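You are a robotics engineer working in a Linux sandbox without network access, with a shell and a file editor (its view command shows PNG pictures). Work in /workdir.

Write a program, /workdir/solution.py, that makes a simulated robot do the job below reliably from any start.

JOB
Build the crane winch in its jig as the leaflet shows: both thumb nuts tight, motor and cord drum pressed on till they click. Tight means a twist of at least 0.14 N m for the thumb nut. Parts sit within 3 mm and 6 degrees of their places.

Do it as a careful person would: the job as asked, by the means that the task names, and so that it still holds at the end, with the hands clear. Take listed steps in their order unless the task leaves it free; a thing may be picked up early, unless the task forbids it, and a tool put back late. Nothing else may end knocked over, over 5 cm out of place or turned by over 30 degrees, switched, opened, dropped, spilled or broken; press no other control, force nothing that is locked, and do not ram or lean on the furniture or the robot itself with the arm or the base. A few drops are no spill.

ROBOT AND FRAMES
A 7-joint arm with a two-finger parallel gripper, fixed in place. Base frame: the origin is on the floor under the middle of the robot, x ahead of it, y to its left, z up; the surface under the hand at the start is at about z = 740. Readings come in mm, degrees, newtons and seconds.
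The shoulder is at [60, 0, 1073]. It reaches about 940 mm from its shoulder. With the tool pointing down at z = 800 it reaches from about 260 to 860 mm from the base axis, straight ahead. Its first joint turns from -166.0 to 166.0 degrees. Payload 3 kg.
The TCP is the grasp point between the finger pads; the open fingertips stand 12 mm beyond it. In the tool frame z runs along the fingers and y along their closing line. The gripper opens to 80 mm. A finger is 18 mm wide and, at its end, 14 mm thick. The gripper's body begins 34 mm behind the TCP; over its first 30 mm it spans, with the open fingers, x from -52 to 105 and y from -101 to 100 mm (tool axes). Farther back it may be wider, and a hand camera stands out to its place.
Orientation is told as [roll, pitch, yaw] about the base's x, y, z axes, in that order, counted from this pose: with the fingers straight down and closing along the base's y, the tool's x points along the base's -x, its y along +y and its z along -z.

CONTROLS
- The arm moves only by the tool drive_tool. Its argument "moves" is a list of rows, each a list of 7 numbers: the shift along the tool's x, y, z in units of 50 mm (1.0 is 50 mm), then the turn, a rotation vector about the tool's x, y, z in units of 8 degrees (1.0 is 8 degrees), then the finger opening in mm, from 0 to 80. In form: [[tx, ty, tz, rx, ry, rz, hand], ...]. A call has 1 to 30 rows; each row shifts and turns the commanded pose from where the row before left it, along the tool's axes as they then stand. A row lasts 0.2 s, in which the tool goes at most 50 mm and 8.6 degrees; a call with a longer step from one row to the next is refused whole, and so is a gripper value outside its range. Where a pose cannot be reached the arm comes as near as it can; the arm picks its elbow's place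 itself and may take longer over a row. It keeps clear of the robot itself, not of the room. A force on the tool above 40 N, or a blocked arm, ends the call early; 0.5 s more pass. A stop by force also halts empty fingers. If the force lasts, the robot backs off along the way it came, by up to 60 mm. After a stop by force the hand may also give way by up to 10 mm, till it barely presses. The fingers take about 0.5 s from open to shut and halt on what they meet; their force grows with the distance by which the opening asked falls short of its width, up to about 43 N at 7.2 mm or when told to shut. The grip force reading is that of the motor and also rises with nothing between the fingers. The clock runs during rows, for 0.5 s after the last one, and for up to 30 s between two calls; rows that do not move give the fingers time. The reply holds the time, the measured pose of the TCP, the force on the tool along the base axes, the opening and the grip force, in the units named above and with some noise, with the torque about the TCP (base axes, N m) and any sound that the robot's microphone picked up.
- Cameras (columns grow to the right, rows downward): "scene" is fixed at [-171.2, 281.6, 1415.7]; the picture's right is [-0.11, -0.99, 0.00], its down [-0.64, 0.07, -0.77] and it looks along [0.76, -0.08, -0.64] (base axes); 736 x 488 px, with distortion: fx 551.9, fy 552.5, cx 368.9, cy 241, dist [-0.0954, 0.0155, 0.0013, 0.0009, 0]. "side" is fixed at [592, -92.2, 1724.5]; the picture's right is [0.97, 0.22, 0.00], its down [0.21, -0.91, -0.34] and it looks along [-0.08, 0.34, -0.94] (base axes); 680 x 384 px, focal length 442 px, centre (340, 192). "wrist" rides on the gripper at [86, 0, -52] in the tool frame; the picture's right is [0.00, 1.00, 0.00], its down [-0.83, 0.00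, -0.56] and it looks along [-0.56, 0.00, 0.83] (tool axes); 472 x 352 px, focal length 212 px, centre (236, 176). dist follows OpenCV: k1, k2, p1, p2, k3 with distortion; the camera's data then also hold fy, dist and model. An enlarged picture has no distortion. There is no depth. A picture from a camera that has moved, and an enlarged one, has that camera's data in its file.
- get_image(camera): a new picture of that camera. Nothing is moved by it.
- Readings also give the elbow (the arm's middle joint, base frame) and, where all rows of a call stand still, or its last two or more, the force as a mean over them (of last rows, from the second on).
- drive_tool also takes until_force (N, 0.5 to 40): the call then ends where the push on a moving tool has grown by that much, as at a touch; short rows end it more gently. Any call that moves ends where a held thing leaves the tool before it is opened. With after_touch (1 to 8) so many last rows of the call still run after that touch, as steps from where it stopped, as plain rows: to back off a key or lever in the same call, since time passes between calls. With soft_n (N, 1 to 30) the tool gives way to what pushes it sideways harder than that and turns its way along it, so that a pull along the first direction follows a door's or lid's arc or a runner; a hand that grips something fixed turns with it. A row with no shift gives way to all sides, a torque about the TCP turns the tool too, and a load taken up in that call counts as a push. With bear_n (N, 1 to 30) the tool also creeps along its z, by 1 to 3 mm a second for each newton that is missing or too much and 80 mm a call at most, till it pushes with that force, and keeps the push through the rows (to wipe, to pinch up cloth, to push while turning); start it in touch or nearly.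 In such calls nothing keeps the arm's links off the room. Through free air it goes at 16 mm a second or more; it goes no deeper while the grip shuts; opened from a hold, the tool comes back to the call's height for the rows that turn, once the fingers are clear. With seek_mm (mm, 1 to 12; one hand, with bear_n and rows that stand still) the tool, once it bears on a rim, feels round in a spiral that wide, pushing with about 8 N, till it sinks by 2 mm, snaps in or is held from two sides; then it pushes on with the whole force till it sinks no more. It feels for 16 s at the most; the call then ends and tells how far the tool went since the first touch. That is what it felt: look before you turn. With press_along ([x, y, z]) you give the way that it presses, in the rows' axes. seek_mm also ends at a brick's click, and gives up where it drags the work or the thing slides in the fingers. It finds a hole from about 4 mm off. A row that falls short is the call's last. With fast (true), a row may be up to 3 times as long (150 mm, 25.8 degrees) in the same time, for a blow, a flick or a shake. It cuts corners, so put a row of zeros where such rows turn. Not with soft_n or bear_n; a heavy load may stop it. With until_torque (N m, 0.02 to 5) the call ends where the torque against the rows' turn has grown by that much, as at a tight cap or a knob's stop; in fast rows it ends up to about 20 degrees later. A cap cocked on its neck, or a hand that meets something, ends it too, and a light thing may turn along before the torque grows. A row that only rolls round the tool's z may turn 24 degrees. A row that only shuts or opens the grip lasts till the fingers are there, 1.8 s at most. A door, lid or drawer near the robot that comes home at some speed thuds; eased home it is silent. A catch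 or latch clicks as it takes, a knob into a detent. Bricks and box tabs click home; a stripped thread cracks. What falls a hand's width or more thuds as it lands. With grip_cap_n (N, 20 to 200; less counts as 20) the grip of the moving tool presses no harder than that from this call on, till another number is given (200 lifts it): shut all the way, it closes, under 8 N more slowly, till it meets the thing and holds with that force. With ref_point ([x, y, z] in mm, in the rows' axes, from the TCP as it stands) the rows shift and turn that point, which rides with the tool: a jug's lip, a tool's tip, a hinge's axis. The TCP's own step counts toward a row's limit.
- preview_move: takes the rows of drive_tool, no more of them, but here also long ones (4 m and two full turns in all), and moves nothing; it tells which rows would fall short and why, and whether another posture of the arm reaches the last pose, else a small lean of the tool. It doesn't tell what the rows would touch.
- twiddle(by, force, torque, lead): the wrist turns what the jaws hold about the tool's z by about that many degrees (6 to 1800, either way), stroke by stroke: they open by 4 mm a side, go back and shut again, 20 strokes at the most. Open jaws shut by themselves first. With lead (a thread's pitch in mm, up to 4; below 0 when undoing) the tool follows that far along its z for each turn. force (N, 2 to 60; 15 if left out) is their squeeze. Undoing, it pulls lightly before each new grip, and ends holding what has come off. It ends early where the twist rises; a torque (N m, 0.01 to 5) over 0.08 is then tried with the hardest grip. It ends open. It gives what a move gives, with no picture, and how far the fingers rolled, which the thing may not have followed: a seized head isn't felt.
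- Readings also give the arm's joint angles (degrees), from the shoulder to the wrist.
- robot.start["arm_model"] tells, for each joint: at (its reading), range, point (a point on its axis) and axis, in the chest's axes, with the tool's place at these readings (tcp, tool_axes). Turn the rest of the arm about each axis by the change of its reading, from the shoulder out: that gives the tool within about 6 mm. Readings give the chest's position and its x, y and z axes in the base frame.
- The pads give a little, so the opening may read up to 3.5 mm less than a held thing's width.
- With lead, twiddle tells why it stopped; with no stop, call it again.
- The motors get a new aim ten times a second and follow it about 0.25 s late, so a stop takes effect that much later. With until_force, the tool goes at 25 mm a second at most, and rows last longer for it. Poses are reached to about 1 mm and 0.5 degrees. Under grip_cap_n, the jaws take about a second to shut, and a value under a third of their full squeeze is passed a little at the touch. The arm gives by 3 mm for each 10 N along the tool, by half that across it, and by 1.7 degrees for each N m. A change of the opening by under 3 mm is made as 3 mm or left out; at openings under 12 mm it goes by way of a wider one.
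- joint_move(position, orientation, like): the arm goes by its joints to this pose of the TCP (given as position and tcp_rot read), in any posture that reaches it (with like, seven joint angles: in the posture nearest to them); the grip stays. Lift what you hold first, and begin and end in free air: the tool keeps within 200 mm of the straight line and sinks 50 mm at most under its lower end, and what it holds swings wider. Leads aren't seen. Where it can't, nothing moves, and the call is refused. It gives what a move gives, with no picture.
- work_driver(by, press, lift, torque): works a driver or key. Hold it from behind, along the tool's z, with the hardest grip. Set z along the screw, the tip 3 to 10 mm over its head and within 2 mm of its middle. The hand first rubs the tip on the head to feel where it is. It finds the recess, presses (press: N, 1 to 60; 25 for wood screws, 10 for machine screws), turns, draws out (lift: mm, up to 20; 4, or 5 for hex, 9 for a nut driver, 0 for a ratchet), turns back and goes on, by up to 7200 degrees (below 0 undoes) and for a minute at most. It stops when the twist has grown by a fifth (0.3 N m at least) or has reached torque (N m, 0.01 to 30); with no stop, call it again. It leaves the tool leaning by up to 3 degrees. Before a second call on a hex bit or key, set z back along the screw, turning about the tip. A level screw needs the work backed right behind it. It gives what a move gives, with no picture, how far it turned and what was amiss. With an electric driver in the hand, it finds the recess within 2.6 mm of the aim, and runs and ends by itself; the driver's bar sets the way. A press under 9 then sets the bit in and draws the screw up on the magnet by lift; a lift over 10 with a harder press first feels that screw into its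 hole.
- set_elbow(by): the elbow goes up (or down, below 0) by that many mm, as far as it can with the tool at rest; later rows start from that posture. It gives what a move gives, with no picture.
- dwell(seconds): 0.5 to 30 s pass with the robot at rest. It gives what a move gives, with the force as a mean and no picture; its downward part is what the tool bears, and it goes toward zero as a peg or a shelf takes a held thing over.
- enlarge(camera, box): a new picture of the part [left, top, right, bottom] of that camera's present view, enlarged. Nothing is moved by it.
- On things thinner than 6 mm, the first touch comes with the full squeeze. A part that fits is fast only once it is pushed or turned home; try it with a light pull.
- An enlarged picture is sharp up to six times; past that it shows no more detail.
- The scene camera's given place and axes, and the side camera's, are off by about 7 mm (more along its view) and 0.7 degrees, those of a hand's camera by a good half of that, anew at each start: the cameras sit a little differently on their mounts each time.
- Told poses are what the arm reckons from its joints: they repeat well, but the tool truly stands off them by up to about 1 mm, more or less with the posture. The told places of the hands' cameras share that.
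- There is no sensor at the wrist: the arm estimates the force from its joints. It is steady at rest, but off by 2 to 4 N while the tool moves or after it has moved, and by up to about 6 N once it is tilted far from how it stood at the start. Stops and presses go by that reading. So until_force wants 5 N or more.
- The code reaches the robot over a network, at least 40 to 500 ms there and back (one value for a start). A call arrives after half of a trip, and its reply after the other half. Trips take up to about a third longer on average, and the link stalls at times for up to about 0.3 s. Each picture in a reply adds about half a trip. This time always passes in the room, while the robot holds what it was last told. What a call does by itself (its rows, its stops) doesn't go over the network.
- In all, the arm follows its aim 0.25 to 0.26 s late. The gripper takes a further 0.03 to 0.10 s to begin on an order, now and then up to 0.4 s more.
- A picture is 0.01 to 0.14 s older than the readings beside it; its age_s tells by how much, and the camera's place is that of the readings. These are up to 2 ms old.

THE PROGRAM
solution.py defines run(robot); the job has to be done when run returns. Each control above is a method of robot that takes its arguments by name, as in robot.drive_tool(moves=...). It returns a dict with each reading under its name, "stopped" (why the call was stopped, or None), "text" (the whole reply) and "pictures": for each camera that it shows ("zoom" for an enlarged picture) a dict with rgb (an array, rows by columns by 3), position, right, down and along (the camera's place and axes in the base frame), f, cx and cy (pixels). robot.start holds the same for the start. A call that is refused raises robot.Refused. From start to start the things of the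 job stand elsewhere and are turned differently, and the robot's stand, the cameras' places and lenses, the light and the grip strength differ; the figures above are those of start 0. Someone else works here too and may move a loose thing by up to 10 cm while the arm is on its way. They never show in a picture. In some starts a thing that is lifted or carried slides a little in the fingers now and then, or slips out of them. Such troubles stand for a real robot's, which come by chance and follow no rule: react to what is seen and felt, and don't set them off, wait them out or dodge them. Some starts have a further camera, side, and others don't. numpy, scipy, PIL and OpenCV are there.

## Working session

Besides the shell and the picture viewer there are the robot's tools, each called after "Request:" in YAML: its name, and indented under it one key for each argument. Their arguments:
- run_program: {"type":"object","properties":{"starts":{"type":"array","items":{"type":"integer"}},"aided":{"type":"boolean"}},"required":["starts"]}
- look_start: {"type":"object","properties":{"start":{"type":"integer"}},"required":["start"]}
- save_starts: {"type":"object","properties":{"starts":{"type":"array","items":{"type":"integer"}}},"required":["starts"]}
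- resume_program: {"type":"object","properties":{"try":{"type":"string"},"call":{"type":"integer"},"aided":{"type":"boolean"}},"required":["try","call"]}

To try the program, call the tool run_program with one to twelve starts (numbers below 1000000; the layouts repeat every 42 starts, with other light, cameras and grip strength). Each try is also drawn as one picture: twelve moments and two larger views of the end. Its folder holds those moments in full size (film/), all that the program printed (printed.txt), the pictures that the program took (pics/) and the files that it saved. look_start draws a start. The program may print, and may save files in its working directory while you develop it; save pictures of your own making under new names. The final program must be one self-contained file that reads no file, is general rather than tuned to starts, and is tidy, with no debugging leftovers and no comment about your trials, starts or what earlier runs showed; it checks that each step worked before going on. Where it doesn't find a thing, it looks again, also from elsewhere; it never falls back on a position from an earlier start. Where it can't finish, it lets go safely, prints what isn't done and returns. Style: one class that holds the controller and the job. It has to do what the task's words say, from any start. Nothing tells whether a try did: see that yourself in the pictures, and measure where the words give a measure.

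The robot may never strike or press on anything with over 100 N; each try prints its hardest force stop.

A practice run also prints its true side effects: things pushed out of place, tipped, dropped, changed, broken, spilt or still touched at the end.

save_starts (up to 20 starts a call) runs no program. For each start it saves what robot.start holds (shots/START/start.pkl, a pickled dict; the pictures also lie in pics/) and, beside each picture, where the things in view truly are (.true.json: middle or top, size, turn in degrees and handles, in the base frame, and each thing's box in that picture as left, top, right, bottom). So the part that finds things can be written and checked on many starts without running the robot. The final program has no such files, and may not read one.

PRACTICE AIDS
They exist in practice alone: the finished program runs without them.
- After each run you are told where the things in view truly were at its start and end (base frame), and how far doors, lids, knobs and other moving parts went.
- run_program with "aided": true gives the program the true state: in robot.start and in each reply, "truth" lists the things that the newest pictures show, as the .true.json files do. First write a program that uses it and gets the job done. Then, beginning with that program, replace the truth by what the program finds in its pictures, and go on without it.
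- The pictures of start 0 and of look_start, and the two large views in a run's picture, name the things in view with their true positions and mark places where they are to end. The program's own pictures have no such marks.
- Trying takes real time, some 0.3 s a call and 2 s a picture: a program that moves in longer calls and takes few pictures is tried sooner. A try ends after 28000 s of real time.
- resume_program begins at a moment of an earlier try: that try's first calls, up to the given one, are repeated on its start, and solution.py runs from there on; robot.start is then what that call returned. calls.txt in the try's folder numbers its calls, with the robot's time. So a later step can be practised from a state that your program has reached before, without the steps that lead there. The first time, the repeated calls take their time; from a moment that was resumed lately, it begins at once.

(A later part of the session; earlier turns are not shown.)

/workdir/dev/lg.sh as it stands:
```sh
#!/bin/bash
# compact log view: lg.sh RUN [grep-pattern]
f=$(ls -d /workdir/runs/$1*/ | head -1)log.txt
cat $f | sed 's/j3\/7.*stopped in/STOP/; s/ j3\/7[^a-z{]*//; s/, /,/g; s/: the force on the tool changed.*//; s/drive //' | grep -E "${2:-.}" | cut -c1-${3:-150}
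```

Request:
run_program:
  starts: [0,1,3,4,6,11,14,15,18,48,53,9]
  aided: true

```text
start 0: the program ran to its end; ended at 524 s after 291 calls; force stops 0; side effects: none; picture: runs/031_start0/film.png
truly, at the start (base frame, mm): winch case middle [340.0, 385.0, 763.0], turned 116.0 degrees; long shaft middle [783.0, 181.0, 775.0], turned 134.0 degrees; red gear middle [799.0, 93.0, 756.0], turned 134.0 degrees; green gear middle [844.0, 46.0, 756.0], turned 134.0 degrees; white gear middle [754.0, 140.0, 756.0], turned 134.0 degrees; bridge plate middle [484.0, 154.0, 746.0], turned -24.0 degrees; spacer middle [459.0, 289.0, 744.0], turned -106.0 degrees; thumb nut middle [523.0, 337.0, 747.0], turned -116.0 degrees; thumb nut middle [394.0, 102.0, 747.0], turned -180.0 degrees; winch motor middle [880.0, 76.0, 766.0], turned -46.0 degrees; cord drum middle [504.0, 5.0, 752.0], turned 17.0 degrees
truly, at the end (base frame, mm): winch case middle [596.0, 207.0, 773.0], turned -45.0 degrees; short shaft middle [585.0, 218.0, 770.0], turned 168.0 degrees; red gear middle [621.0, 182.0, 772.0], turned 105.0 degrees; green gear middle [602.0, 201.0, 772.0], turned 104.0 degrees; white gear middle [585.0, 218.0, 772.0], turned 90.0 degrees; bridge plate middle [600.0, 203.0, 789.0], turned -45.0 degrees; spacer middle [621.0, 182.0, 790.0], turned -106.0 degrees; thumb nut middle [552.0, 251.0, 798.0], turned -135.0 degrees; thumb nut middle [647.0, 156.0, 798.0], turned -120.0 degrees; winch motor middle [571.0, 232.0, 796.0], turned -45.0 degrees; cord drum middle [621.0, 182.0, 807.0], turned 32.0 degrees; gear stand middle [813.0, 106.0, 749.0], turned -46.0 degrees; leaflet middle [853.0, 338.0, 873.0], turned -44.0 degrees
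The winch is built.

start 1: the program ran to its end; ended at 463 s after 318 calls; force stops 0; side effects: none; picture: runs/031_start1/film.png
truly, at the start (base frame, mm): winch case middle [623.0, 72.0, 763.0], turned 4.0 degrees; long shaft middle [516.0, -389.0, 775.0], turned 82.0 degrees; red gear middle [456.0, -456.0, 756.0], turned 82.0 degrees; green gear middle [446.0, -520.0, 756.0], turned 82.0 degrees; white gear middle [465.0, -392.0, 756.0], turned 82.0 degrees; bridge plate middle [445.0, 153.0, 746.0], turned -105.0 degrees; spacer middle [290.0, 12.0, 744.0], turned 18.0 degrees; thumb nut middle [519.0, -46.0, 747.0], turned -49.0 degrees; thumb nut middle [310.0, -136.0, 747.0], turned -34.0 degrees; winch motor middle [492.0, -530.0, 766.0], turned -98.0 degrees; cord drum middle [330.0, -399.0, 752.0], turned -61.0 degrees; gear stand middle [475.0, -459.0, 749.0], turned -98.0 degrees; leaflet middle [719.0, -289.0, 873.0], turned -93.0 degrees
truly, at the end (base frame, mm): winch case middle [517.0, -176.0, 773.0], turned -90.0 degrees; short shaft middle [517.0, -161.0, 770.0], turned -177.0 degrees; red gear middle [517.0, -211.0, 772.0], turned 150.0 degrees; green gear middle [518.0, -184.0, 772.0], turned 135.0 degrees; white gear middle [518.0, -161.0, 772.0], turned 105.0 degrees; bridge plate middle [517.0, -181.0, 789.0], turned -90.0 degrees; spacer middle [517.0, -211.0, 790.0], turned -12.0 degrees; thumb nut middle [517.0, -114.0, 798.0], turned -61.0 degrees; thumb nut middle [517.0, -248.0, 798.0], turned -90.0 degrees; winch motor middle [517.0, -141.0, 796.0], turned -90.0 degrees; cord drum middle [517.0, -211.0, 807.0], turned -31.0 degrees; leaflet middle [719.0, -289.0, 873.0], turned -93.0 degrees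; gear stand middle [476.0, -460.0, 749.0], turned -98.0 degrees
The winch is built.

start 3: the program ran to its end; ended at 1227 s after 416 calls; force stops 0; side effects: none; picture: runs/031_start3/film.png
truly, at the start (base frame, mm): winch case middle [15.0, 569.0, 763.0], turned -143.0 degrees; long shaft middle [457.0, 493.0, 775.0], turned -152.0 degrees; red gear middle [547.0, 483.0, 756.0], turned -152.0 degrees; green gear middle [604.0, 514.0, 756.0], turned -152.0 degrees; white gear middle [489.0, 453.0, 756.0], turned -152.0 degrees; bridge plate middle [333.0, 384.0, 746.0], turned -155.0 degrees; spacer middle [123.0, 350.0, 744.0], turned 141.0 degrees; thumb nut middle [133.0, 613.0, 747.0], turned 167.0 degrees; thumb nut middle [139.0, 572.0, 747.0], turned -114.0 degrees; winch motor middle [585.0, 557.0, 766.0], turned 28.0 degrees; cord drum middle [491.0, 306.0, 752.0], turned 165.0 degrees; centre column middle [-250.0, 517.0, 801.0], turned 0.0 degrees
truly, at the end (base frame, mm): winch case middle [275.0, 517.0, 773.0], turned 0.0 degrees; long shaft middle [311.0, 517.0, 782.0], turned -101.0 degrees; red gear middle [311.0, 517.0, 772.0], turned -106.0 degrees; green gear middle [285.0, 517.0, 772.0], turned -135.0 degrees; white gear middle [261.0, 517.0, 772.0], turned -135.0 degrees; bridge plate middle [281.0, 517.0, 789.0], turned 0.0 degrees; spacer middle [123.0, 350.0, 744.0], turned 141.0 degrees; thumb nut middle [347.0, 517.0, 798.0], turned 180.0 degrees; thumb nut middle [213.0, 517.0, 798.0], turned -120.0 degrees; winch motor middle [338.0, 449.0, 750.0], turned -119.0 degrees; cord drum middle [491.0, 306.0, 752.0], turned 165.0 degrees; gear stand middle [537.0, 500.0, 749.0], turned 28.0 degrees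; leaflet middle [325.0, 793.0, 873.0], turned -2.0 degrees
Trying again: the left nut slipped out of the fingers.
Trying again: the left nut has to be gripped anew.
Trying again: the motor has to be gripped anew.
Trying again: the motor was held up on its way.
Trying again: the hand cannot get at the motor.
Trying again: the hand cannot get at the motor.
Trying again: the hand cannot get at the motor.
Trying again: the hand cannot get at the motor.
Trying again: the hand cannot get at the motor.
Trying again: the hand cannot get at the motor.
Trying again: the hand cannot get at the motor.
Trying again: the hand cannot get at the motor.
Stopped: no way was found to mount the motor. Not done: motor, spacer, drum.

start 4: the program ran to its end; ended at 546 s after 316 calls; force stops 0; side effects: none; picture: runs/031_start4/film.png
truly, at the start (base frame, mm): winch case middle [658.0, 283.0, 763.0], turned 139.0 degrees; long shaft middle [739.0, 54.0, 775.0], turned 113.0 degrees; red gear middle [722.0, -35.0, 756.0], turned 113.0 degrees; green gear middle [747.0, -94.0, 756.0], turned 113.0 degrees; white gear middle [697.0, 25.0, 756.0], turned 113.0 degrees; bridge plate middle [424.0, 437.0, 746.0], turned -148.0 degrees; spacer middle [817.0, 115.0, 744.0], turned -101.0 degrees; thumb nut middle [452.0, 130.0, 747.0], turned -60.0 degrees; thumb nut middle [458.0, 310.0, 747.0], turned 60.0 degrees; winch motor middle [792.0, -79.0, 766.0], turned -67.0 degrees; cord drum middle [547.0, -3.0, 752.0], turned 100.0 degrees
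truly, at the end (base frame, mm): winch case middle [596.0, 207.0, 773.0], turned -45.0 degrees; short shaft middle [586.0, 217.0, 770.0], turned -150.0 degrees; red gear middle [621.0, 182.0, 772.0], turned 90.0 degrees; green gear middle [602.0, 200.0, 772.0], turned -180.0 degrees; white gear middle [585.0, 217.0, 772.0], turned 150.0 degrees; bridge plate middle [600.0, 203.0, 789.0], turned -45.0 degrees; thumb nut middle [647.0, 156.0, 798.0], turned -105.0 degrees; thumb nut middle [552.0, 250.0, 798.0], turned 15.0 degrees; winch motor middle [571.0, 232.0, 796.0], turned -45.0 degrees; cord drum middle [621.0, 182.0, 807.0], turned 130.0 degrees; leaflet middle [803.0, 393.0, 873.0], turned -50.0 degrees; gear stand middle [741.0, -27.0, 749.0], turned -67.0 degrees
Trying again: the spacer has to be gripped anew.
The winch is built.

start 6: the program ran to its end; ended at 499 s after 311 calls; force stops 0; side effects: none; picture: runs/031_start6/film.png
truly, at the start (base frame, mm): winch case middle [484.0, 501.0, 763.0], turned -86.0 degrees; long shaft middle [788.0, 165.0, 775.0], turned 140.0 degrees; red gear middle [814.0, 79.0, 756.0], turned 140.0 degrees; green gear middle [864.0, 37.0, 756.0], turned 140.0 degrees; white gear middle [764.0, 120.0, 756.0], turned 140.0 degrees; bridge plate middle [384.0, 237.0, 746.0], turned 110.0 degrees; spacer middle [556.0, 195.0, 744.0], turned 146.0 degrees; thumb nut middle [477.0, 117.0, 747.0], turned 95.0 degrees; thumb nut middle [746.0, 34.0, 747.0], turned 11.0 degrees; winch motor middle [897.0, 72.0, 766.0], turned -40.0 degrees; cord drum middle [646.0, 337.0, 752.0], turned 37.0 degrees
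truly, at the end (base frame, mm): winch case middle [631.0, 242.0, 773.0], turned -45.0 degrees; short shaft middle [638.0, 236.0, 770.0], turned 147.0 degrees; red gear middle [656.0, 217.0, 772.0], turned 165.0 degrees; green gear middle [638.0, 236.0, 772.0], turned 105.0 degrees; white gear middle [621.0, 252.0, 772.0], turned 150.0 degrees; bridge plate middle [636.0, 238.0, 789.0], turned -45.0 degrees; thumb nut middle [588.0, 286.0, 798.0], turned 105.0 degrees; thumb nut middle [682.0, 191.0, 798.0], turned 90.0 degrees; winch motor middle [607.0, 267.0, 796.0], turned -45.0 degrees; cord drum middle [657.0, 217.0, 807.0], turned 7.0 degrees; leaflet middle [849.0, 353.0, 873.0], turned -38.0 degrees; gear stand middle [827.0, 94.0, 749.0], turned -39.0 degrees
Trying again: the spacer has to be gripped anew.
The winch is built.

start 11: the program ran to its end; ended at 687 s after 446 calls; force stops 0; side effects: none; picture: runs/031_start11/film.png
truly, at the start (base frame, mm): winch case middle [538.0, 358.0, 763.0], turned -25.0 degrees; long shaft middle [796.0, 19.0, 775.0], turned 130.0 degrees; red gear middle [807.0, -70.0, 756.0], turned 130.0 degrees; green gear middle [849.0, -120.0, 756.0], turned 130.0 degrees; white gear middle [765.0, -21.0, 756.0], turned 130.0 degrees; bridge plate middle [505.0, 131.0, 746.0], turned -42.0 degrees; spacer middle [856.0, 61.0, 744.0], turned 109.0 degrees; thumb nut middle [458.0, 243.0, 747.0], turned 57.0 degrees; thumb nut middle [699.0, -96.0, 747.0], turned 61.0 degrees; winch motor middle [887.0, -92.0, 766.0], turned -50.0 degrees; cord drum middle [817.0, 165.0, 752.0], turned -120.0 degrees; centre column middle [330.0, 542.0, 801.0], turned -45.0 degrees; top knob middle [210.0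, 443.0, 755.0], turned -45.0 degrees; collar middle [267.0, 486.0, 744.0], turned 135.0 degrees
truly, at the end (base frame, mm): winch case middle [701.0, 171.0, 773.0], turned -45.0 degrees; red gear middle [726.0, 147.0, 772.0], turned 121.0 degrees; green gear middle [708.0, 165.0, 772.0], turned 105.0 degrees; white gear middle [691.0, 182.0, 772.0], turned 149.0 degrees; bridge plate middle [705.0, 168.0, 789.0], turned -45.0 degrees; thumb nut middle [753.0, 121.0, 798.0], turned 105.0 degrees; thumb nut middle [657.0, 215.0, 798.0], turned -30.0 degrees; winch motor middle [677.0, 197.0, 796.0], turned -44.0 degrees; cord drum middle [727.0, 147.0, 807.0], turned -42.0 degrees; leaflet middle [930.0, 279.0, 873.0], turned -39.0 degrees; gear stand middle [822.0, -59.0, 749.0], turned -49.0 degrees
Trying again: the left nut slipped out of the fingers.
Trying again: the left nut has to be gripped anew.
Trying again: the left nut has to be gripped anew.
Trying again: the drum does not go in.
The winch is built.

start 14: the program ran to its end; ended at 950 s after 468 calls; force stops 0; side effects: none; picture: runs/031_start14/film.png
truly, at the start (base frame, mm): winch case middle [424.0, 395.0, 763.0], turned -41.0 degrees; long shaft middle [733.0, 70.0, 775.0], turned 146.0 degrees; red gear middle [767.0, -13.0, 756.0], turned 146.0 degrees; green gear middle [821.0, -49.0, 756.0], turned 146.0 degrees; white gear middle [713.0, 23.0, 756.0], turned 146.0 degrees; bridge plate middle [365.0, 233.0, 746.0], turned -82.0 degrees; spacer middle [852.0, 201.0, 744.0], turned 72.0 degrees; thumb nut middle [495.0, 137.0, 747.0], turned -2.0 degrees; thumb nut middle [546.0, -65.0, 747.0], turned -111.0 degrees; winch motor middle [850.0, -11.0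, 766.0], turned -34.0 degrees; cord drum middle [555.0, 115.0, 752.0], turned -168.0 degrees; top knob middle [104.0, 479.0, 755.0], turned -45.0 degrees; leaflet middle [714.0, 428.0, 873.0], turned -33.0 degrees
truly, at the end (base frame, mm): winch case middle [596.0, 206.0, 773.0], turned -45.0 degrees; long shaft middle [621.0, 182.0, 782.0], turned -150.0 degrees; short shaft middle [586.0, 217.0, 770.0], turned 87.0 degrees; red gear middle [621.0, 182.0, 772.0], turned -150.0 degrees; green gear middle [602.0, 200.0, 772.0], turned 180.0 degrees; white gear middle [586.0, 217.0, 772.0], turned 165.0 degrees; bridge plate middle [600.0, 203.0, 789.0], turned -45.0 degrees; spacer middle [544.0, 220.0, 770.0], turned -105.0 degrees; thumb nut middle [552.0, 250.0, 798.0], turned -180.0 degrees; thumb nut middle [647.0, 156.0, 798.0], turned -30.0 degrees; winch motor middle [571.0, 232.0, 796.0], turned -44.0 degrees; cord drum middle [555.0, 115.0, 752.0], turned -168.0 degrees; leaflet middle [714.0, 428.0, 873.0], turned -33.0 degrees; gear stand middle [778.0, 4.0, 749.0], turned -34.0 degrees
Trying again: the left nut slipped out of the fingers.
Trying again: the left nut has to be gripped anew.
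Trying again: the left nut slipped out of the fingers.
Trying again: the left nut slipped out of the fingers.
Trying again: the left nut has to be gripped anew.
Trying again: the left nut has to be gripped anew.
Trying again: the spacer slipped out of the fingers.
Trying again: the hand cannot get at the spacer.
Trying again: the hand cannot get at the spacer.
Trying again: the hand cannot get at the spacer.
Trying again: the hand cannot get at the spacer.
Trying again: the hand cannot get at the spacer.
Trying again: the hand cannot get at the spacer.
Trying again: the hand cannot get at the spacer.
Trying again: the hand cannot get at the spacer.
Trying again: the hand cannot get at the spacer.
Stopped: no way was found to mount the spacer. Not done: spacer, drum.

start 15: the program ran to its end; ended at 586 s after 306 calls; force stops 0; side effects: none; picture: runs/031_start15/film.png
truly, at the start (base frame, mm): winch case middle [511.0, 361.0, 763.0], turned 135.0 degrees; long shaft middle [826.0, 76.0, 775.0], turned 125.0 degrees; red gear middle [827.0, -15.0, 756.0], turned 125.0 degrees; green gear middle [865.0, -68.0, 756.0], turned 125.0 degrees; white gear middle [790.0, 39.0, 756.0], turned 125.0 degrees; bridge plate middle [476.0, 179.0, 746.0], turned 124.0 degrees; spacer middle [769.0, 259.0, 744.0], turned 91.0 degrees; thumb nut middle [559.0, 84.0, 747.0], turned 6.0 degrees; thumb nut middle [606.0, -34.0, 747.0], turned -110.0 degrees; winch motor middle [905.0, -44.0, 766.0], turned -55.0 degrees; cord drum middle [713.0, -111.0, 752.0], turned -7.0 degrees; leaflet middle [761.0, 472.0, 873.0], turned -48.0 degrees
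truly, at the end (base frame, mm): winch case middle [666.0, 207.0, 773.0], turned -45.0 degrees; red gear middle [691.0, 182.0, 772.0], turned 150.0 degrees; green gear middle [673.0, 201.0, 772.0], turned 105.0 degrees; white gear middle [655.0, 218.0, 772.0], turned 150.0 degrees; bridge plate middle [670.0, 204.0, 789.0], turned -45.0 degrees; spacer middle [691.0, 183.0, 790.0], turned -58.0 degrees; thumb nut middle [622.0, 251.0, 798.0], turned -15.0 degrees; thumb nut middle [717.0, 156.0, 798.0], turned -30.0 degrees; winch motor middle [641.0, 233.0, 796.0], turned -44.0 degrees; cord drum middle [691.0, 183.0, 807.0], turned -52.0 degrees; gear stand middle [843.0, -6.0, 749.0], turned -55.0 degrees; leaflet middle [761.0, 472.0, 873.0], turned -48.0 degrees
The winch is built.

start 18: the program ran to its end; ended at 466 s after 290 calls; force stops 0; side effects: none; picture: runs/031_start18/film.png
truly, at the start (base frame, mm): winch case middle [482.0, 508.0, 763.0], turned -57.0 degrees; long shaft middle [800.0, 100.0, 775.0], turned 134.0 degrees; red gear middle [817.0, 12.0, 756.0], turned 134.0 degrees; green gear middle [862.0, -35.0, 756.0], turned 134.0 degrees; white gear middle [772.0, 58.0, 756.0], turned 134.0 degrees; bridge plate middle [366.0, 353.0, 746.0], turned 160.0 degrees; spacer middle [577.0, 314.0, 744.0], turned 5.0 degrees; thumb nut middle [770.0, 205.0, 747.0], turned -89.0 degrees; thumb nut middle [475.0, 94.0, 747.0], turned -71.0 degrees; winch motor middle [898.0, -4.0, 766.0], turned -46.0 degrees; cord drum middle [612.0, -1.0, 752.0], turned 91.0 degrees; gear stand middle [831.0, 26.0, 749.0], turned -46.0 degrees
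truly, at the end (base frame, mm): winch case middle [667.0, 206.0, 773.0], turned -45.0 degrees; short shaft middle [656.0, 217.0, 770.0], turned 164.0 degrees; red gear middle [692.0, 182.0, 772.0], turned 105.0 degrees; green gear middle [673.0, 200.0, 772.0], turned 105.0 degrees; white gear middle [657.0, 217.0, 772.0], turned 148.0 degrees; bridge plate middle [671.0, 203.0, 789.0], turned -45.0 degrees; thumb nut middle [718.0, 156.0, 798.0], turned 30.0 degrees; thumb nut middle [623.0, 250.0, 798.0], turned -60.0 degrees; winch motor middle [642.0, 232.0, 796.0], turned -45.0 degrees; cord drum middle [692.0, 182.0, 807.0], turned 105.0 degrees; leaflet middle [846.0, 374.0, 873.0], turned -42.0 degrees; gear stand middle [831.0, 25.0, 749.0], turned -46.0 degrees
The winch is built.

start 48: the program ran to its end; ended at 787 s after 435 calls; force stops 0; side effects: none; picture: runs/031_start48/film.png
truly, at the start (base frame, mm): winch case middle [484.0, 501.0, 763.0], turned -86.0 degrees; long shaft middle [788.0, 165.0, 775.0], turned 140.0 degrees; red gear middle [814.0, 79.0, 756.0], turned 140.0 degrees; green gear middle [864.0, 37.0, 756.0], turned 140.0 degrees; white gear middle [764.0, 120.0, 756.0], turned 140.0 degrees; bridge plate middle [384.0, 237.0, 746.0], turned 110.0 degrees; spacer middle [556.0, 195.0, 744.0], turned 146.0 degrees; thumb nut middle [477.0, 117.0, 747.0], turned 95.0 degrees; thumb nut middle [746.0, 34.0, 747.0], turned 11.0 degrees; winch motor middle [897.0, 72.0, 766.0], turned -40.0 degrees; cord drum middle [646.0, 337.0, 752.0], turned 37.0 degrees; gear stand middle [827.0, 94.0, 749.0], turned -40.0 degrees
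truly, at the end (base frame, mm): winch case middle [631.0, 242.0, 773.0], turned -45.0 degrees; short shaft middle [638.0, 236.0, 770.0], turned 150.0 degrees; red gear middle [657.0, 217.0, 772.0], turned -165.0 degrees; green gear middle [638.0, 236.0, 772.0], turned 120.0 degrees; white gear middle [621.0, 252.0, 772.0], turned 150.0 degrees; bridge plate middle [636.0, 238.0, 789.0], turned -45.0 degrees; thumb nut middle [588.0, 286.0, 798.0], turned 105.0 degrees; thumb nut middle [682.0, 191.0, 798.0], turned 90.0 degrees; winch motor middle [607.0, 267.0, 796.0], turned -45.0 degrees; cord drum middle [657.0, 217.0, 807.0], turned 7.0 degrees; leaflet middle [849.0, 353.0, 873.0], turned -38.0 degrees; gear stand middle [827.0, 97.0, 749.0], turned -39.0 degrees
Trying again: the case slipped out of the fingers.
Trying again: the case does not go in.
Trying again: the case slipped out of the fingers.
The winch is built.

start 53: the program ran to its end; ended at 506 s after 303 calls; force stops 0; side effects: none; picture: runs/031_start53/film.png
truly, at the start (base frame, mm): winch case middle [538.0, 358.0, 763.0], turned -25.0 degrees; long shaft middle [796.0, 19.0, 775.0], turned 130.0 degrees; short shaft middle [825.0, -15.0, 763.0], turned 130.0 degrees; short shaft middle [855.0, -50.0, 763.0], turned 130.0 degrees; red gear middle [807.0, -70.0, 756.0], turned 130.0 degrees; green gear middle [849.0, -120.0, 756.0], turned 130.0 degrees; white gear middle [765.0, -21.0, 756.0], turned 130.0 degrees; bridge plate middle [505.0, 131.0, 746.0], turned -42.0 degrees; spacer middle [856.0, 62.0, 744.0], turned 109.0 degrees; thumb nut middle [458.0, 243.0, 747.0], turned 57.0 degrees; thumb nut middle [699.0, -96.0, 747.0], turned 61.0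 degrees; winch motor middle [887.0, -92.0, 766.0], turned -50.0 degrees; cord drum middle [817.0, 165.0, 752.0], turned -120.0 degrees
truly, at the end (base frame, mm): winch case middle [702.0, 171.0, 773.0], turned -45.0 degrees; short shaft middle [692.0, 182.0, 770.0], turned 166.0 degrees; red gear middle [727.0, 146.0, 772.0], turned 120.0 degrees; green gear middle [709.0, 165.0, 772.0], turned 105.0 degrees; white gear middle [692.0, 182.0, 772.0], turned 150.0 degrees; bridge plate middle [706.0, 168.0, 789.0], turned -45.0 degrees; spacer middle [728.0, 146.0, 790.0], turned 5.0 degrees; thumb nut middle [753.0, 120.0, 798.0], turned 105.0 degrees; thumb nut middle [658.0, 215.0, 798.0], turned 75.0 degrees; winch motor middle [678.0, 196.0, 796.0], turned -45.0 degrees; cord drum middle [728.0, 146.0, 807.0], turned -55.0 degrees; leaflet middle [930.0, 279.0, 873.0], turned -39.0 degrees; gear stand middle [822.0, -60.0, 749.0], turned -49.0 degrees
Trying again: the drum slipped out of the fingers.
The winch is built.

start 9: the program ran to its end; ended at 473 s after 307 calls; force stops 0; side effects: none; picture: runs/031_start9/film.png
truly, at the start (base frame, mm): winch case middle [434.0, 432.0, 763.0], turned 93.0 degrees; long shaft middle [773.0, 137.0, 775.0], turned 107.0 degrees; red gear middle [747.0, 51.0, 756.0], turned 107.0 degrees; green gear middle [766.0, -12.0, 756.0], turned 107.0 degrees; white gear middle [728.0, 113.0, 756.0], turned 107.0 degrees; bridge plate middle [245.0, 366.0, 746.0], turned -155.0 degrees; spacer middle [601.0, 309.0, 744.0], turned 159.0 degrees; thumb nut middle [380.0, 238.0, 747.0], turned 137.0 degrees; thumb nut middle [454.0, 171.0, 747.0], turned 157.0 degrees; winch motor middle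 [812.0, -1.0, 766.0], turned -73.0 degrees; cord drum middle [671.0, 313.0, 752.0], turned 166.0 degrees
truly, at the end (base frame, mm): winch case middle [560.0, 242.0, 773.0], turned -45.0 degrees; short shaft middle [550.0, 252.0, 770.0], turned -169.0 degrees; red gear middle [585.0, 217.0, 772.0], turned 165.0 degrees; green gear middle [567.0, 236.0, 772.0], turned -180.0 degrees; white gear middle [550.0, 252.0, 772.0], turned 150.0 degrees; bridge plate middle [565.0, 238.0, 789.0], turned -45.0 degrees; spacer middle [586.0, 217.0, 790.0], turned 144.0 degrees; thumb nut middle [517.0, 286.0, 798.0], turned 120.0 degrees; thumb nut middle [611.0, 191.0, 798.0], turned 135.0 degrees; winch motor middle [536.0, 267.0, 796.0], turned -45.0 degrees; cord drum middle [586.0, 217.0, 807.0], turned -134.0 degrees; leaflet middle [719.0, 462.0, 873.0], turned -43.0 degrees; gear stand middle [767.0, 58.0, 749.0], turned -73.0 degrees
The winch is built.
```

```bash
cd /workdir && dev/sum.sh 031 1500
```

```text
== 031_start0: 291 523.8 s dr | The winch is built.
    grip43.2
== 031_start1: 318 462.5 s dr | The winch is built.
    grip29.2; insert motor  gap 1.3 x3; reach#265; reach#266; reach#268; reach#269; reach#271; reach#272; reach#274; reach#275; reach#282
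== 031_start11: 446 687.4 s dr | The winch is built.
    grip38.9; STOP#191:row 3: LEFT; the left nut slipped out of the fingers.#191; comb left nut#193; FOUND left nut at [210.2, -168.0, 6.6] tilt 180.0 yaw 45; the left nut has to be gripped anew.#212; put_down#212; comb left nut#217; FOUND left nut at [-41.1, -151.0, 10.3] tilt 90.0 yaw 1; the left nut has to be gripped anew.#228; put_down#228; comb left nut#233; FOUND left nut at [-37.4, -150.9, 7.1] tilt 0.0 yaw 63; the drum does not go in.#409; put_down#409; comb drum#415; FOUND drum at [-35.8, -150.8, 11.6] tilt 0.0 yaw 84
== 031_start14: 468 949.5 s dr | Stopped: no way was found to mount the spacer. Not done: spacer, drum.
    grip21.2; STOP#197:row 7: LEFT; the left nut slipped out of the fingers.#197; comb left nut#199; FOUND left nut at [-73.2, -59.7, 6.7] tilt 180.0 yaw 45; the left nut has to be gripped anew.#210; put_down#210; comb left nut#215; FOUND left nut at [-183.3, -0.2, 10.0] tilt 90.0 yaw -34; STOP#226:row 7: LEFT; the left nut slipped out of the fingers.#226; comb left nut#228; FOUND left nut at [-199.3, 10.6, 6.7] tilt 0.0 yaw 155; STOP#242:row 12: LEFT; the left nut slipped out of the fingers.#242; comb left nut#244; FOUND left nut at [-187.1, -31.0, 6.6] tilt 180.0 yaw 45; the left nut has to be gripped anew.#275; put_down#275; comb left nut#280; FOUND left nut at [-206.4, -3.5, 9.3] tilt 90.0 yaw 134; the left nut has to be gripped anew.#291; put_down#291; comb left nut#296; FOUND left nut at [-203.7, -6.8, 7.0] tilt 0.0 yaw 28; STOP#374:row 18: LEFT; the spacer slipped out of the fingers.#
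== 031_start15: 306 586.0 s dr | The winch is built.
    grip28.5; insert white gear  gap 1.1 x3
== 031_start18: 290 465.7 s dr | The winch is built.
    search case#19; grip29.1
== 031_start3: 416 1226.8 s d | Stopped: no way was found to mount the motor. Not done: motor, spacer, drum.
    grip25.8; STOP#202:row 4: LEFT; the left nut slipped out of the fingers.#202; comb left nut#204; FOUND left nut at [-147.0, 44.4, 9.8] tilt 90.0 yaw -118; the left nut has to be gripped anew.#216; put_down#216; comb left nut#221; FOUND left nut at [-171.0, 1.4, 7.2] tilt 0.0 yaw -26; the motor has to be gripped anew.#271; put_down#271; comb motor#276; reach#305; reach#306; reach#308; reach#309; reach#311; reach#312; reach#314; reach#315; reach#317; reach#318; reach#320; reach#321; reach#323; reach#324; FOUND motor at [140.8, -150.0, 18.6] tilt 0.0 yaw 34; reach#333; reach#334; the motor was held up on its way.#334; put_down#334; STOP#335:row 4: LEFT; comb motor#337; reach#342; reach#343; reach#351; reach#352; FOUND motor at [58.9, -68.3, 10.2] tilt 90.0 yaw -63; the hand cannot get at the motor.#352; comb motor#354; FOUND motor at [60.0, -67.9, 9.6] tilt 81.8 yaw -59; the hand cannot get
== 031_start4: 316 545.7 s dr | The winch is built.
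    search case#19; grip37.0; the spacer has to be gripped anew.#262; put_down#262; comb spacer#267; FOUND spacer at [69.3, -118.3, 3.8] tilt 0.0 yaw -100
== 031_start48: 435 787.4 s dr | The winch is built.
    grip31.4; STOP#28:row 7: LEFT; the case slipped out of the fingers.#28; comb case#30; FOUND case at [-267.1, 62.5, 22.5] tilt 0.0 yaw 149; seek(case)#65; STOP#65:row 3: it sank and bears again, or is held from two sides; ; seek(case)#110; seek(case)#122; the case does not go in.#156; put_down#156; comb case#161; FOUND case at [-194.6, 10.0, 22.5] tilt 0.0 yaw -135; STOP#178:row 4: LEFT; the case slipped out of the fingers.#178; comb case#180; FOUND case at [-4.9, 0.7, 32.1] tilt 0.0 yaw -0
== 031_start53: 303 506.4 s dr | The winch is built.
    grip27.8; STOP#271:row 5: LEFT; the drum slipped out of the fingers.#271; comb drum#273; FOUND drum at [77.6, 77.9, 11.4] tilt 0.0 yaw 138
== 031_start6: 311 498.5 s dr | The winch is built.
    grip27.9; the spacer has to be gripped anew.#256; put_down#256; comb spacer#261; FOUND spacer at [0.7, -119.5, 3.7] tilt 0.0 yaw -144
== 031_start9: 307 472.9 s dr | The winch is built.
    grip33.9; search drum#275
```

```bash
cd /workdir
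dev/lg.sh 031_start4 '.' 170 | sed -n '/>> mount spacer/,/>> comb/p' | head -40; echo; dev/lg.sh 031_start1/ '.' 190 | head -0; cat runs/031_start1/log.txt | sed 's/, /,/g' | sed -n '/>> mount motor/,/<< mount/p' | cut -c1-200 | head -70
```

```text
>> mount spacer
>> pick spacer
#255 t443 n11  p [213.95,90.65,47.1] [0.1,0.0,150.0] F [1.5,0.4,0.7] T 0.03 w 30.3 g 0.1
   fit127 spacer q=0.78 d [2.78,-0.55,0.16,-0.0,0.0,-0.0] at [216.78,91.45,0.16] -0.0 tilt 0.0
#257 t445 n1  p [216.5,89.93,33.3] [0.0,0.0,150.0] F [1.7,0.5,-0.4] T -0.06 w 30.3 g 0.1
#258 t446 n5 {'until_force': 10} p [216.42,89.58,12.3] [0.1,0.0,150.0] F [0.9,-1.4,-0.8] T 0.11 w 30.3 g 0.0
   fit128 spacer q=0.63 d [-0.02,-0.22,0.19,0.0,0.0,0.0] at [216.76,91.23,0.35] -0.0 tilt 0.0
#260 t449 n7  p [217.0,91.98,12.3] [0.1,0.0,150.0] F [0.5,-0.5,-1.1] T 0.01 w 30.3 g 0.1
#261 t450 n3  p [217.0,91.98,12.3] [0.1,0.0,150.0] F [0.7,-0.4,-1.0] T 0.03 w 12.6 g 37.1
<< pick spacer  
>> insert spacer
#262 t452 n7  p [216.86,91.41,37.9] [0.1,0.0,150.0] F [2.1,-0.2,-1.0] T 0.07 w 12.6 g 37.2
PRINT Trying again: the spacer has to be gripped anew.
>> put_down
#263 t454 n4  p [216.93,91.34,62.5] [0.1,0.0,150.0] F [0.3,-0.9,-0.7] T 0.03 w 12.6 g 37.0
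#264 t458 n15  p [69.65,-118.81,25.4] [-0.2,-0.1,149.5] F [0.3,0.6,-0.2] T 0.13 w 12.6 g 37.2
#265 t460 n14 {'until_force': 6.0} p [70.01,-118.6,12.3] [-0.2,-0.1,149.5] F [1.4,0.6,-0.3] T 0.03 w 12.6 g 37.9 STOP row 9
<< put_down  
#266 t462 n3  p [69.44,-119.16,12.3] [-0.2,-0.1,149.5] F [1.7,-0.4,-0.7] T 0.03 w 21.6 g 0.0
#267 t464 n5  p [69.65,-118.95,57.4] [-0.2,-0.1,149.5] F [0.4,0.1,1.5] T 0.03 w 21.6 g 0.1
>> comb spacer

>> mount motor
>> pick motor
#230 t347 drive n11  p [351.0,-22.08,84.7] [0.4,0.0,171.7] F [-0.1,-0.7,-0.7] T -0.05 w 31.0 g 0.1 j3/7 -55.9 -161.2  
    TRUE moved thumb nut [67.7,0.1,57.7] yaw 0.1 tilt 0
   fit127 tray+motor q=0.57 d [0.12,0.07,0.21,0.0,0.0,-0.11] at [279.65,-39.96,-0.19] -8.5 tilt 0.0
   fit128 motor q=0.52 d [-0.0,0.0,-0.19,-0.0,0.0,0.08] at [350.97,-22.85,7.62] -8.4 tilt 0.0
#233 t348 drive n2  p [351.2,-22.58,60.8] [0.4,0.0,171.6] F [1.4,-1.0,1.7] T 0.0 w 31.0 g 0.0 j3/7 -53.9 -161.4  
#234 t350 drive n5 {'until_force': 10} p [350.4,-22.89,41.0] [0.4,0.0,171.6] F [0.3,-1.8,0.5] T 0.12 w 31.0 g 0.0 j3/7 -52.2 -161.6  
   fit129 motor q=0.51 d [0.03,-0.07,0.01,0.0,0.0,0.77] at [350.98,-22.92,7.62] -7.7 tilt 0.0
#236 t352 drive n3  p [350.5,-22.89,41.1] [0.4,0.0,171.6] F [0.4,-1.8,0.6] T 0.11 w 14.5 g 29.3 j3/7 -52.2 -161.6  
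<< pick motor  
>> insert motor
#237 t354 drive n7  p [351.0,-22.38,66.1] [0.4,0.0,171.6] F [0.9,-0.3,0.2] T -0.07 w 14.5 g 28.5 j3/7 -54.5 -161.5  
#238 t359 drive n23  p [-39.75,0.94,91.7] [1.0,-0.4,179.4] F [1.5,-1.4,0.7] T 0.08 w 14.5 g 29.0 j3/7 -65.6 -145.8  
    TRUE in hand [-0.5,-0.2,-15.0] tilt 1 mine [-0.5,-0.1,-14.7] tilt 0.7
    TRUE in hand [-0.5,-0.2,-15.0] tilt 1 mine [-0.5,-0.1,-14.7] tilt 0.7
   fit130 motor q=0.59 d [-0.16,-0.31,0.08,0.17,-0.12,-0.36] at [-39.41,0.79,58.3] -0.2 tilt 0.9
   fit131 motor q=0.58 d [-0.01,-0.32,-0.06,0.17,-0.13,-0.46] at [-39.57,0.8,58.16] -0.3 tilt 0.9
   fit132 motor q=0.65 d [-0.48,-0.32,0.22,0.18,-0.79,-0.52] at [-39.48,0.81,58.44] -0.4 tilt 1.4
   fit133 case+bridge q=0.65 d [-0.36,0.59,-0.32,-0.01,-0.02,-0.15] at [0.6,0.64,9.54] 0.0 tilt 0.3
#241 t361 drive n4  p [-40.65,0.94,82.3] [0.7,0.0,179.5] F [0.1,0.0,0.7] T 0.08 w 14.5 g 29.5 j3/7 -63.6 -146.5  
    TRUE in hand [-0.3,-0.1,-14.6] tilt 0 mine [-0.6,-0.4,-14.6] tilt 0.5
    TRUE in hand [-0.3,-0.1,-14.6] tilt 0 mine [-0.6,-0.4,-14.6] tilt 0.5
   fit134 motor q=0.60 d [-0.03,-0.55,0.24,0.2,-0.14,-0.25] at [-40.22,1.19,49.06] -0.0 tilt 0.5
   fit135 motor q=0.66 d [-0.01,-0.56,0.17,0.21,-0.51,-0.37] at [-40.46,1.2,48.99] -0.1 tilt 0.7
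   fit136 motor q=0.65 d [-0.15,-0.56,0.22,0.19,-0.77,-0.38] at [-40.46,1.21,49.04] -0.2 tilt 0.9
   fit137 case+bridge q=0.62 d [-0.33,0.12,-0.15,-0.01,-0.0,-0.04] at [0.27,0.76,9.39] -0.0 tilt 0.3
#244 t364 drive n7  p [-40.55,0.74,82.0] [0.7,0.0,179.5] F [0.6,-1.2,1.3] T 0.01 w 14.5 g 28.8 j3/7 -63.5 -146.5  
#245 t366 drive n8 {'until_force': 6.0} p [-41.05,1.04,79.3] [0.8,0.0,179.5] F [0.9,-0.5,1.4] T -0.01 w 14.5 g 29.0 j3/7 -63.4 -147.0 stopped in row 4: the force on the tool changed by as much as was 
#246 t367 drive n2  p [-40.95,1.04,85.1] [0.7,0.0,179.5] F [-0.6,-1.3,0.3] T -0.17 w 14.5 g 28.1 j3/7 -64.5 -146.4  
#247 t368 drive n3  p [-40.65,0.94,82.0] [0.3,-0.3,179.4] F [0.9,-0.2,2.0] T -0.05 w 14.5 g 28.8 j3/7 -63.7 -147.2  
    TRUE in hand [-0.4,0.0,-14.3] tilt 0 mine [-0.5,-0.6,-14.5] tilt 0.5
    TRUE in hand [-0.4,0.0,-14.3] tilt 0 mine [-0.5,-0.6,-14.5] tilt 0.5
   fit138 motor q=0.61 d [-0.1,-0.36,0.26,0.23,-0.11,-0.28] at [-40.3,1.21,48.78] -0.2 tilt 0.4
   fit139 motor q=0.62 d [-0.01,-0.36,0.17,0.21,-0.24,-0.36] at [-40.47,1.23,48.69] -0.2 tilt 0.5
   fit140 motor q=0.67 d [-0.24,-0.36,0.28,0.18,-0.66,-0.41] at [-40.48,1.24,48.8] -0.3 tilt 1.0
   fit141 case+bridge q=0.60 d [0.12,-0.08,0.01,-0.07,-0.01,0.01] at [0.38,0.68,9.4] -0.0 tilt 0.4
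#250 t371 drive n7  p [-41.35,0.14,82.1] [0.3,-0.3,179.5] F [0.4,-0.3,0.6] T 0.01 w 14.5 g 28.7 j3/7 -63.6 -147.1  
#251 t373 drive n7  p [-41.45,0.04,81.6] [0.3,-0.3,179.5] F [-0.4,-0.7,0.7] T 0.06 w 14.5 g 29.1 j3/7 -63.4 -147.1  
#252 t374 drive n8 {'until_force': 6.0} p [-41.25,0.34,79.3] [0.3,-0.3,179.4] F [1.5,-1.3,1.7] T 0.04 w 14.5 g 28.9 j3/7 -62.9 -147.3 stopped in row 5: the force on the tool changed by as much as was 
#253 t375 drive n2  p [-41.35,0.34,84.3] [0.3,-0.2,179.5] F [-0.4,-1.4,0.4] T -0.06 w 14.5 g 28.9 j3/7 -63.9 -146.7  
#254 t376 drive n3  p [-40.25,0.84,81.5] [0.3,-0.3,180.0] F [-1.1,-0.4,1.2] T 0.01 w 14.5 g 29.1 j3/7 -63.1 -147.5  
    TRUE in hand [-1.0,-0.1,-14.8] tilt 0 mine [-0.6,-0.4,-14.5] tilt 0.4
    TRUE in hand [-1.0,-0.1,-14.8] tilt 0 mine [-0.6,-0.4,-14.5] tilt 0.4
   fit142 motor q=0.61 d [0.03,-0.35,0.29,0.31,-0.15,-0.3] at [-40.06,1.07,48.31] 0.4 tilt 0.5
   fit143 motor q=0.66 d [-0.0,-0.36,0.24,0.28,-0.65,-0.46] at [-40.32,1.09,48.26] 0.3 tilt 1.0
   fit144 motor q=0.65 d [-0.03,-0.36,0.23,0.29,-0.77,-0.4] at [-40.36,1.08,48.25] 0.3 tilt 1.1
   fit145 case+bridge q=0.59 d [-0.26,-0.04,0.02,-0.06,-0.0,0.0] at [0.12,0.64,9.42] 0.0 tilt 0.4
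#257 t379 drive n7  p [-39.15,0.84,81.0] [0.3,-0.3,180.0] F [1.3,-1.5,0.5] T 0.06 w 14.5 g 29.0 j3/7 -63.0 -147.6  
#258 t381 drive n7  p [-40.35,-0.06,81.3] [0.3,-0.3,180.0] F [0.3,-0.5,1.2] T -0.05 w 14.5 g 29.5 j3/7 -63.0 -147.4  
#259 t383 drive n7 {'until_force': 6.0} p [-39.85,0.54,74.3] [0.3,-0.3,180.0] F [0.5,-0.5,1.7] T 0.05 w 14.5 g 29.0 j3/7 -61.5 -148.1  
#260 t384 drive n5 {'until_force': 6} p [-40.65,0.04,71.5] [0.3,-0.2,180.0] F [0.1,-0.7,1.8] T -0.1 w 14.5 g 29.1 j3/7 -60.8 -148.1 stopped in row 4: the force on the tool changed by as much as was as
>> press_home motor
#261 t386 drive n12 {'until_force': 15} p [-40.35,0.14,70.7] [0.4,-0.2,180.0] F [0.4,-0.7,0.1] T -0.16 w 14.5 g 29.1 j3/7 -60.5 -148.1 stopped in row 5: the force on the tool changed by as much as was
    HEARD snap
<< press_home motor True gap 1.3
<< insert motor  gap 1.3
#262 t387 drive n3  p [-40.35,0.24,70.8] [0.3,-0.3,180.0] F [0.5,-0.8,0.5] T -0.14 w 23.4 g 0.0 j3/7 -60.5 -148.1  
#263 t389 drive n5  p [-40.95,0.34,116.7] [0.6,0.0,179.9] F [0.1,-1.2,0.0] T -0.1 w 23.4 g 0.1 j3/7 -70.1 -143.2  
>> check_seat motor
    TRUE moved winch motor [-39.3,-0.2,55.7] yaw 0.1 tilt 0
   fit146 motor q=0.67 d [0.1,0.19,0.88,-0.01,-0.1,0.12] at [-40.0,0.5,37.07] 0.5 tilt 0.4
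<< check_seat motor  
<< mount motor  cat: /workdir/runs/031_start1/film/log.txt: No such file or directory
```

```bash
cd /workdir && cat runs/031_start1/log.txt | sed 's/, /,/g' | grep -E '^#|>> mount' | awk '/>> mount/{print; next} {match($0,/j3\/7 [-0-9.]+ [-0-9.]+/); s=substr($0,RSTART+5,RLENGTH-5); split(s,a," "); if (a[1]-p>8||p-a[1]>8) {print substr($0,1,170)}; p=a[1]}' | head -60; grep -n 'out of reach' runs/031_start1/log.txt | sed 's/, /,/g' | cut -c1-260 | head
```

```text
#1 t3 drive n9  p [0.15,-190.21,270.2] [0.1,8.1,90.0] F [-0.3,0.5,1.1] T 0.12 w 79.9 g 0.0 j3/7 -25.9 8.6  
#3 t6 drive n6  p [-169.48,-215.08,269.4] [0.0,8.2,89.9] F [0.1,-2.3,-1.0] T -0.02 w 79.9 g 0.1 j3/7 -17.7 10.7  
#5 t9 drive n11  p [189.83,-215.74,269.7] [0.0,7.9,90.0] F [0.5,0.8,0.5] T 0.03 w 79.9 g 0.0 j3/7 -60.2 -33.1  
#7 t13 drive n16  p [-0.34,0.07,44.5] [-0.1,-0.1,90.2] F [0.3,-0.9,0.8] T 0.04 w 19.5 g 0.0 j3/7 -29.7 -47.0  
#11 t22 drive n18  p [39.86,-0.35,115.4] [0.1,15.1,-0.4] F [0.4,0.2,1.2] T 0.08 w 79.9 g 0.1 j3/7 -49.6 29.4  
#17 t30 drive n9  p [-7.1,8.03,115.3] [0.3,0.0,134.8] F [0.8,-1.1,0.9] T -0.01 w 79.9 g 0.1 j3/7 -30.1 -76.7  
>> mount case
#21 t53 drive n17  p [-251.56,107.52,86.0] [0.2,-9.8,95.6] F [0.0,-1.3,1.6] T 0.05 w 71.9 g 0.0 j3/7 -24.0 -20.6  
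#28 t67 drive n22  p [-2.15,-0.28,43.8] [-0.2,-9.5,-0.5] F [1.0,-0.8,0.6] T 0.04 w 55.4 g 28.4 j3/7 -44.0 43.0  
#45 t88 drive n5  p [-1.75,-0.08,69.6] [-0.1,-9.5,0.0] F [0.4,0.0,-1.4] T -0.08 w 64.4 g 0.1 j3/7 -49.2 45.5  
>> mount left shaft
#55 t103 drive n19  p [-20.45,0.18,64.4] [0.2,0.0,74.8] F [-0.3,-1.0,0.2] T 0.1 w 3.3 g 29.2 j3/7 -29.9 -25.4  
>> mount middle shaft
>> mount long shaft
#96 t154 drive n15  p [30.35,-0.22,81.5] [0.1,0.5,89.6] F [1.4,-0.9,1.9] T 0.02 w 3.3 g 29.0 j3/7 -28.6 -40.4  
>> mount red gear
>> mount green gear
>> mount white gear
>> mount bridge
#170 t260 drive n11  p [-321.9,-74.22,51.6] [-0.1,-0.1,164.0] F [0.3,-0.8,1.5] T 0.02 w 50.5 g 0.1 j3/7 -0.5 -53.9  
#179 t274 drive n20  p [-6.45,-0.59,121.1] [-0.1,-0.2,180.2] F [-0.7,-0.3,0.5] T 0.07 w 33.7 g 29.1 j3/7 -16.9 -116.5  
>> mount left nut
#192 t293 drive n8  p [-132.35,1.76,54.3] [-0.3,0.2,209.6] F [0.9,-1.2,0.8] T 0.06 w 35.6 g 0.0 j3/7 -6.0 -130.5  
>> mount right nut
#211 t320 drive n10  p [-41.64,-206.36,53.6] [0.0,0.1,180.0] F [1.9,-0.2,1.5] T 0.04 w 36.0 g 0.2 j3/7 -72.5 -175.3  
#213 t322 drive n2  p [-42.74,-206.86,33.7] [0.0,0.3,175.7] F [0.6,-0.7,1.2] T 0.05 w 36.0 g 0.1 j3/7 -64.3 -175.5  
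>> mount motor
#230 t347 drive n11  p [351.0,-22.08,84.7] [0.4,0.0,171.7] F [-0.1,-0.7,-0.7] T -0.05 w 31.0 g 0.1 j3/7 -55.9 -161.2  
#238 t359 drive n23  p [-39.75,0.94,91.7] [1.0,-0.4,179.4] F [1.5,-1.4,0.7] T 0.08 w 14.5 g 29.0 j3/7 -65.6 -145.8  
#263 t389 drive n5  p [-40.95,0.34,116.7] [0.6,0.0,179.9] F [0.1,-1.2,0.0] T -0.1 w 23.4 g 0.1 j3/7 -70.1 -143.2  
>> mount spacer
#265 t392 drive n11  p [-172.56,-197.32,115.7] [0.1,0.1,193.0] F [-0.6,-0.4,0.5] T 0.01 w 30.4 g 0.0 j3/7 -94.2 -153.4  {'out of reach,approached as far as the arm can': 
#277 t402 drive n4  p [-189.9,-227.16,33.7] [-0.3,0.0,195.0] F [1.4,-1.0,1.2] T 0.03 w 30.4 g 0.2 j3/7 -69.6 -161.2  
>> mount drum
#304 t444 drive n17  p [31.75,1.18,122.5] [0.4,-0.1,164.8] F [0.6,-1.7,0.4] T -0.06 w 28.7 g 28.8 j3/7 -73.2 -139.5  
484:#265 t392 drive n11  p [-172.56,-197.32,115.7] [0.1,0.1,193.0] F [-0.6,-0.4,0.5] T 0.01 w 30.4 g 0.0 j3/7 -94.2 -153.4  {'out of reach,approached as far as the arm can': 'row 7 (row 7: joint 4 at its end (1 is at the shoulder); sho'}
485:#266 t393 drive n6  p [-174.85,-199.93,104.6] [0.3,0.1,193.4] F [1.1,-0.8,1.0] T 0.11 w 30.4 g 0.1 j3/7 -88.0 -154.5  {'out of reach,approached as far as the arm can': 'row 1 (row 1: joint 4 at its end (1 is at the shoulder); sho'}
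487:#268 t395 drive n5  p [-176.25,-201.03,104.9] [0.3,0.1,193.5] F [0.2,-2.6,0.0] T 0.07 w 30.4 g 0.0 j3/7 -88.1 -154.2  {'out of reach,approached as far as the arm can': 'row 1 (row 1: joint 4 at its end (1 is at the shoulder); sho'}
488:#269 t395 drive n6  p [-177.55,-203.13,97.3] [0.3,0.1,193.5] F [-0.2,-0.8,0.9] T 0.0 w 30.4 g 0.1 j3/7 -87.3 -154.3  {'out of reach,approached as far as the arm can': 'row 1 (row 1: joint 4 at its end (1 is at the shoulder); sho'}
490:#271 t397 drive n5  p [-177.95,-202.33,97.4] [0.3,0.1,193.5] F [-0.5,-1.0,0.2] T -0.01 w 30.4 g 0.0 j3/7 -87.3 -154.3  {'out of reach,approached as far as the arm can': 'row 1 (row 1: joint 4 at its end (1 is at the shoulder); sho'}
491:#272 t398 drive n5  p [-180.24,-204.94,88.5] [0.9,-0.2,194.0] F [1.1,-1.4,0.7] T 0.07 w 30.4 g 0.1 j3/7 -86.5 -154.9  {'out of reach,approached as far as the arm can': 'row 1 (row 1: joint 4 at its end (1 is at the shoulder); sho'}
493:#274 t400 drive n5  p [-181.14,-205.84,88.5] [1.0,-0.2,194.0] F [-0.5,-1.2,0.8] T 0.02 w 30.4 g 0.1 j3/7 -86.5 -154.7  {'out of reach,approached as far as the arm can': 'row 1 (row 1: joint 4 at its end (1 is at the shoulder); sho'}
494:#275 t400 drive n5  p [-183.13,-208.74,78.5] [1.0,-0.3,194.0] F [1.3,1.0,0.9] T 0.07 w 30.4 g 0.1 j3/7 -85.1 -155.3  {'out of reach,approached as far as the arm can': 'row 1 (row 1: joint 4 at its end (1 is at the shoulder); sho'}
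503:#282 t408 drive n19  p [-189.6,-226.36,52.2] [-0.4,0.5,195.0] F [-0.8,-0.4,-0.3] T -0.15 w 12.9 g 28.7 j3/7 -74.9 -162.2  {'out of reach,approached as far as the arm can': 'row 1 (row 1: joint 4 at its end (1 is at the shoulder); sho'}
```

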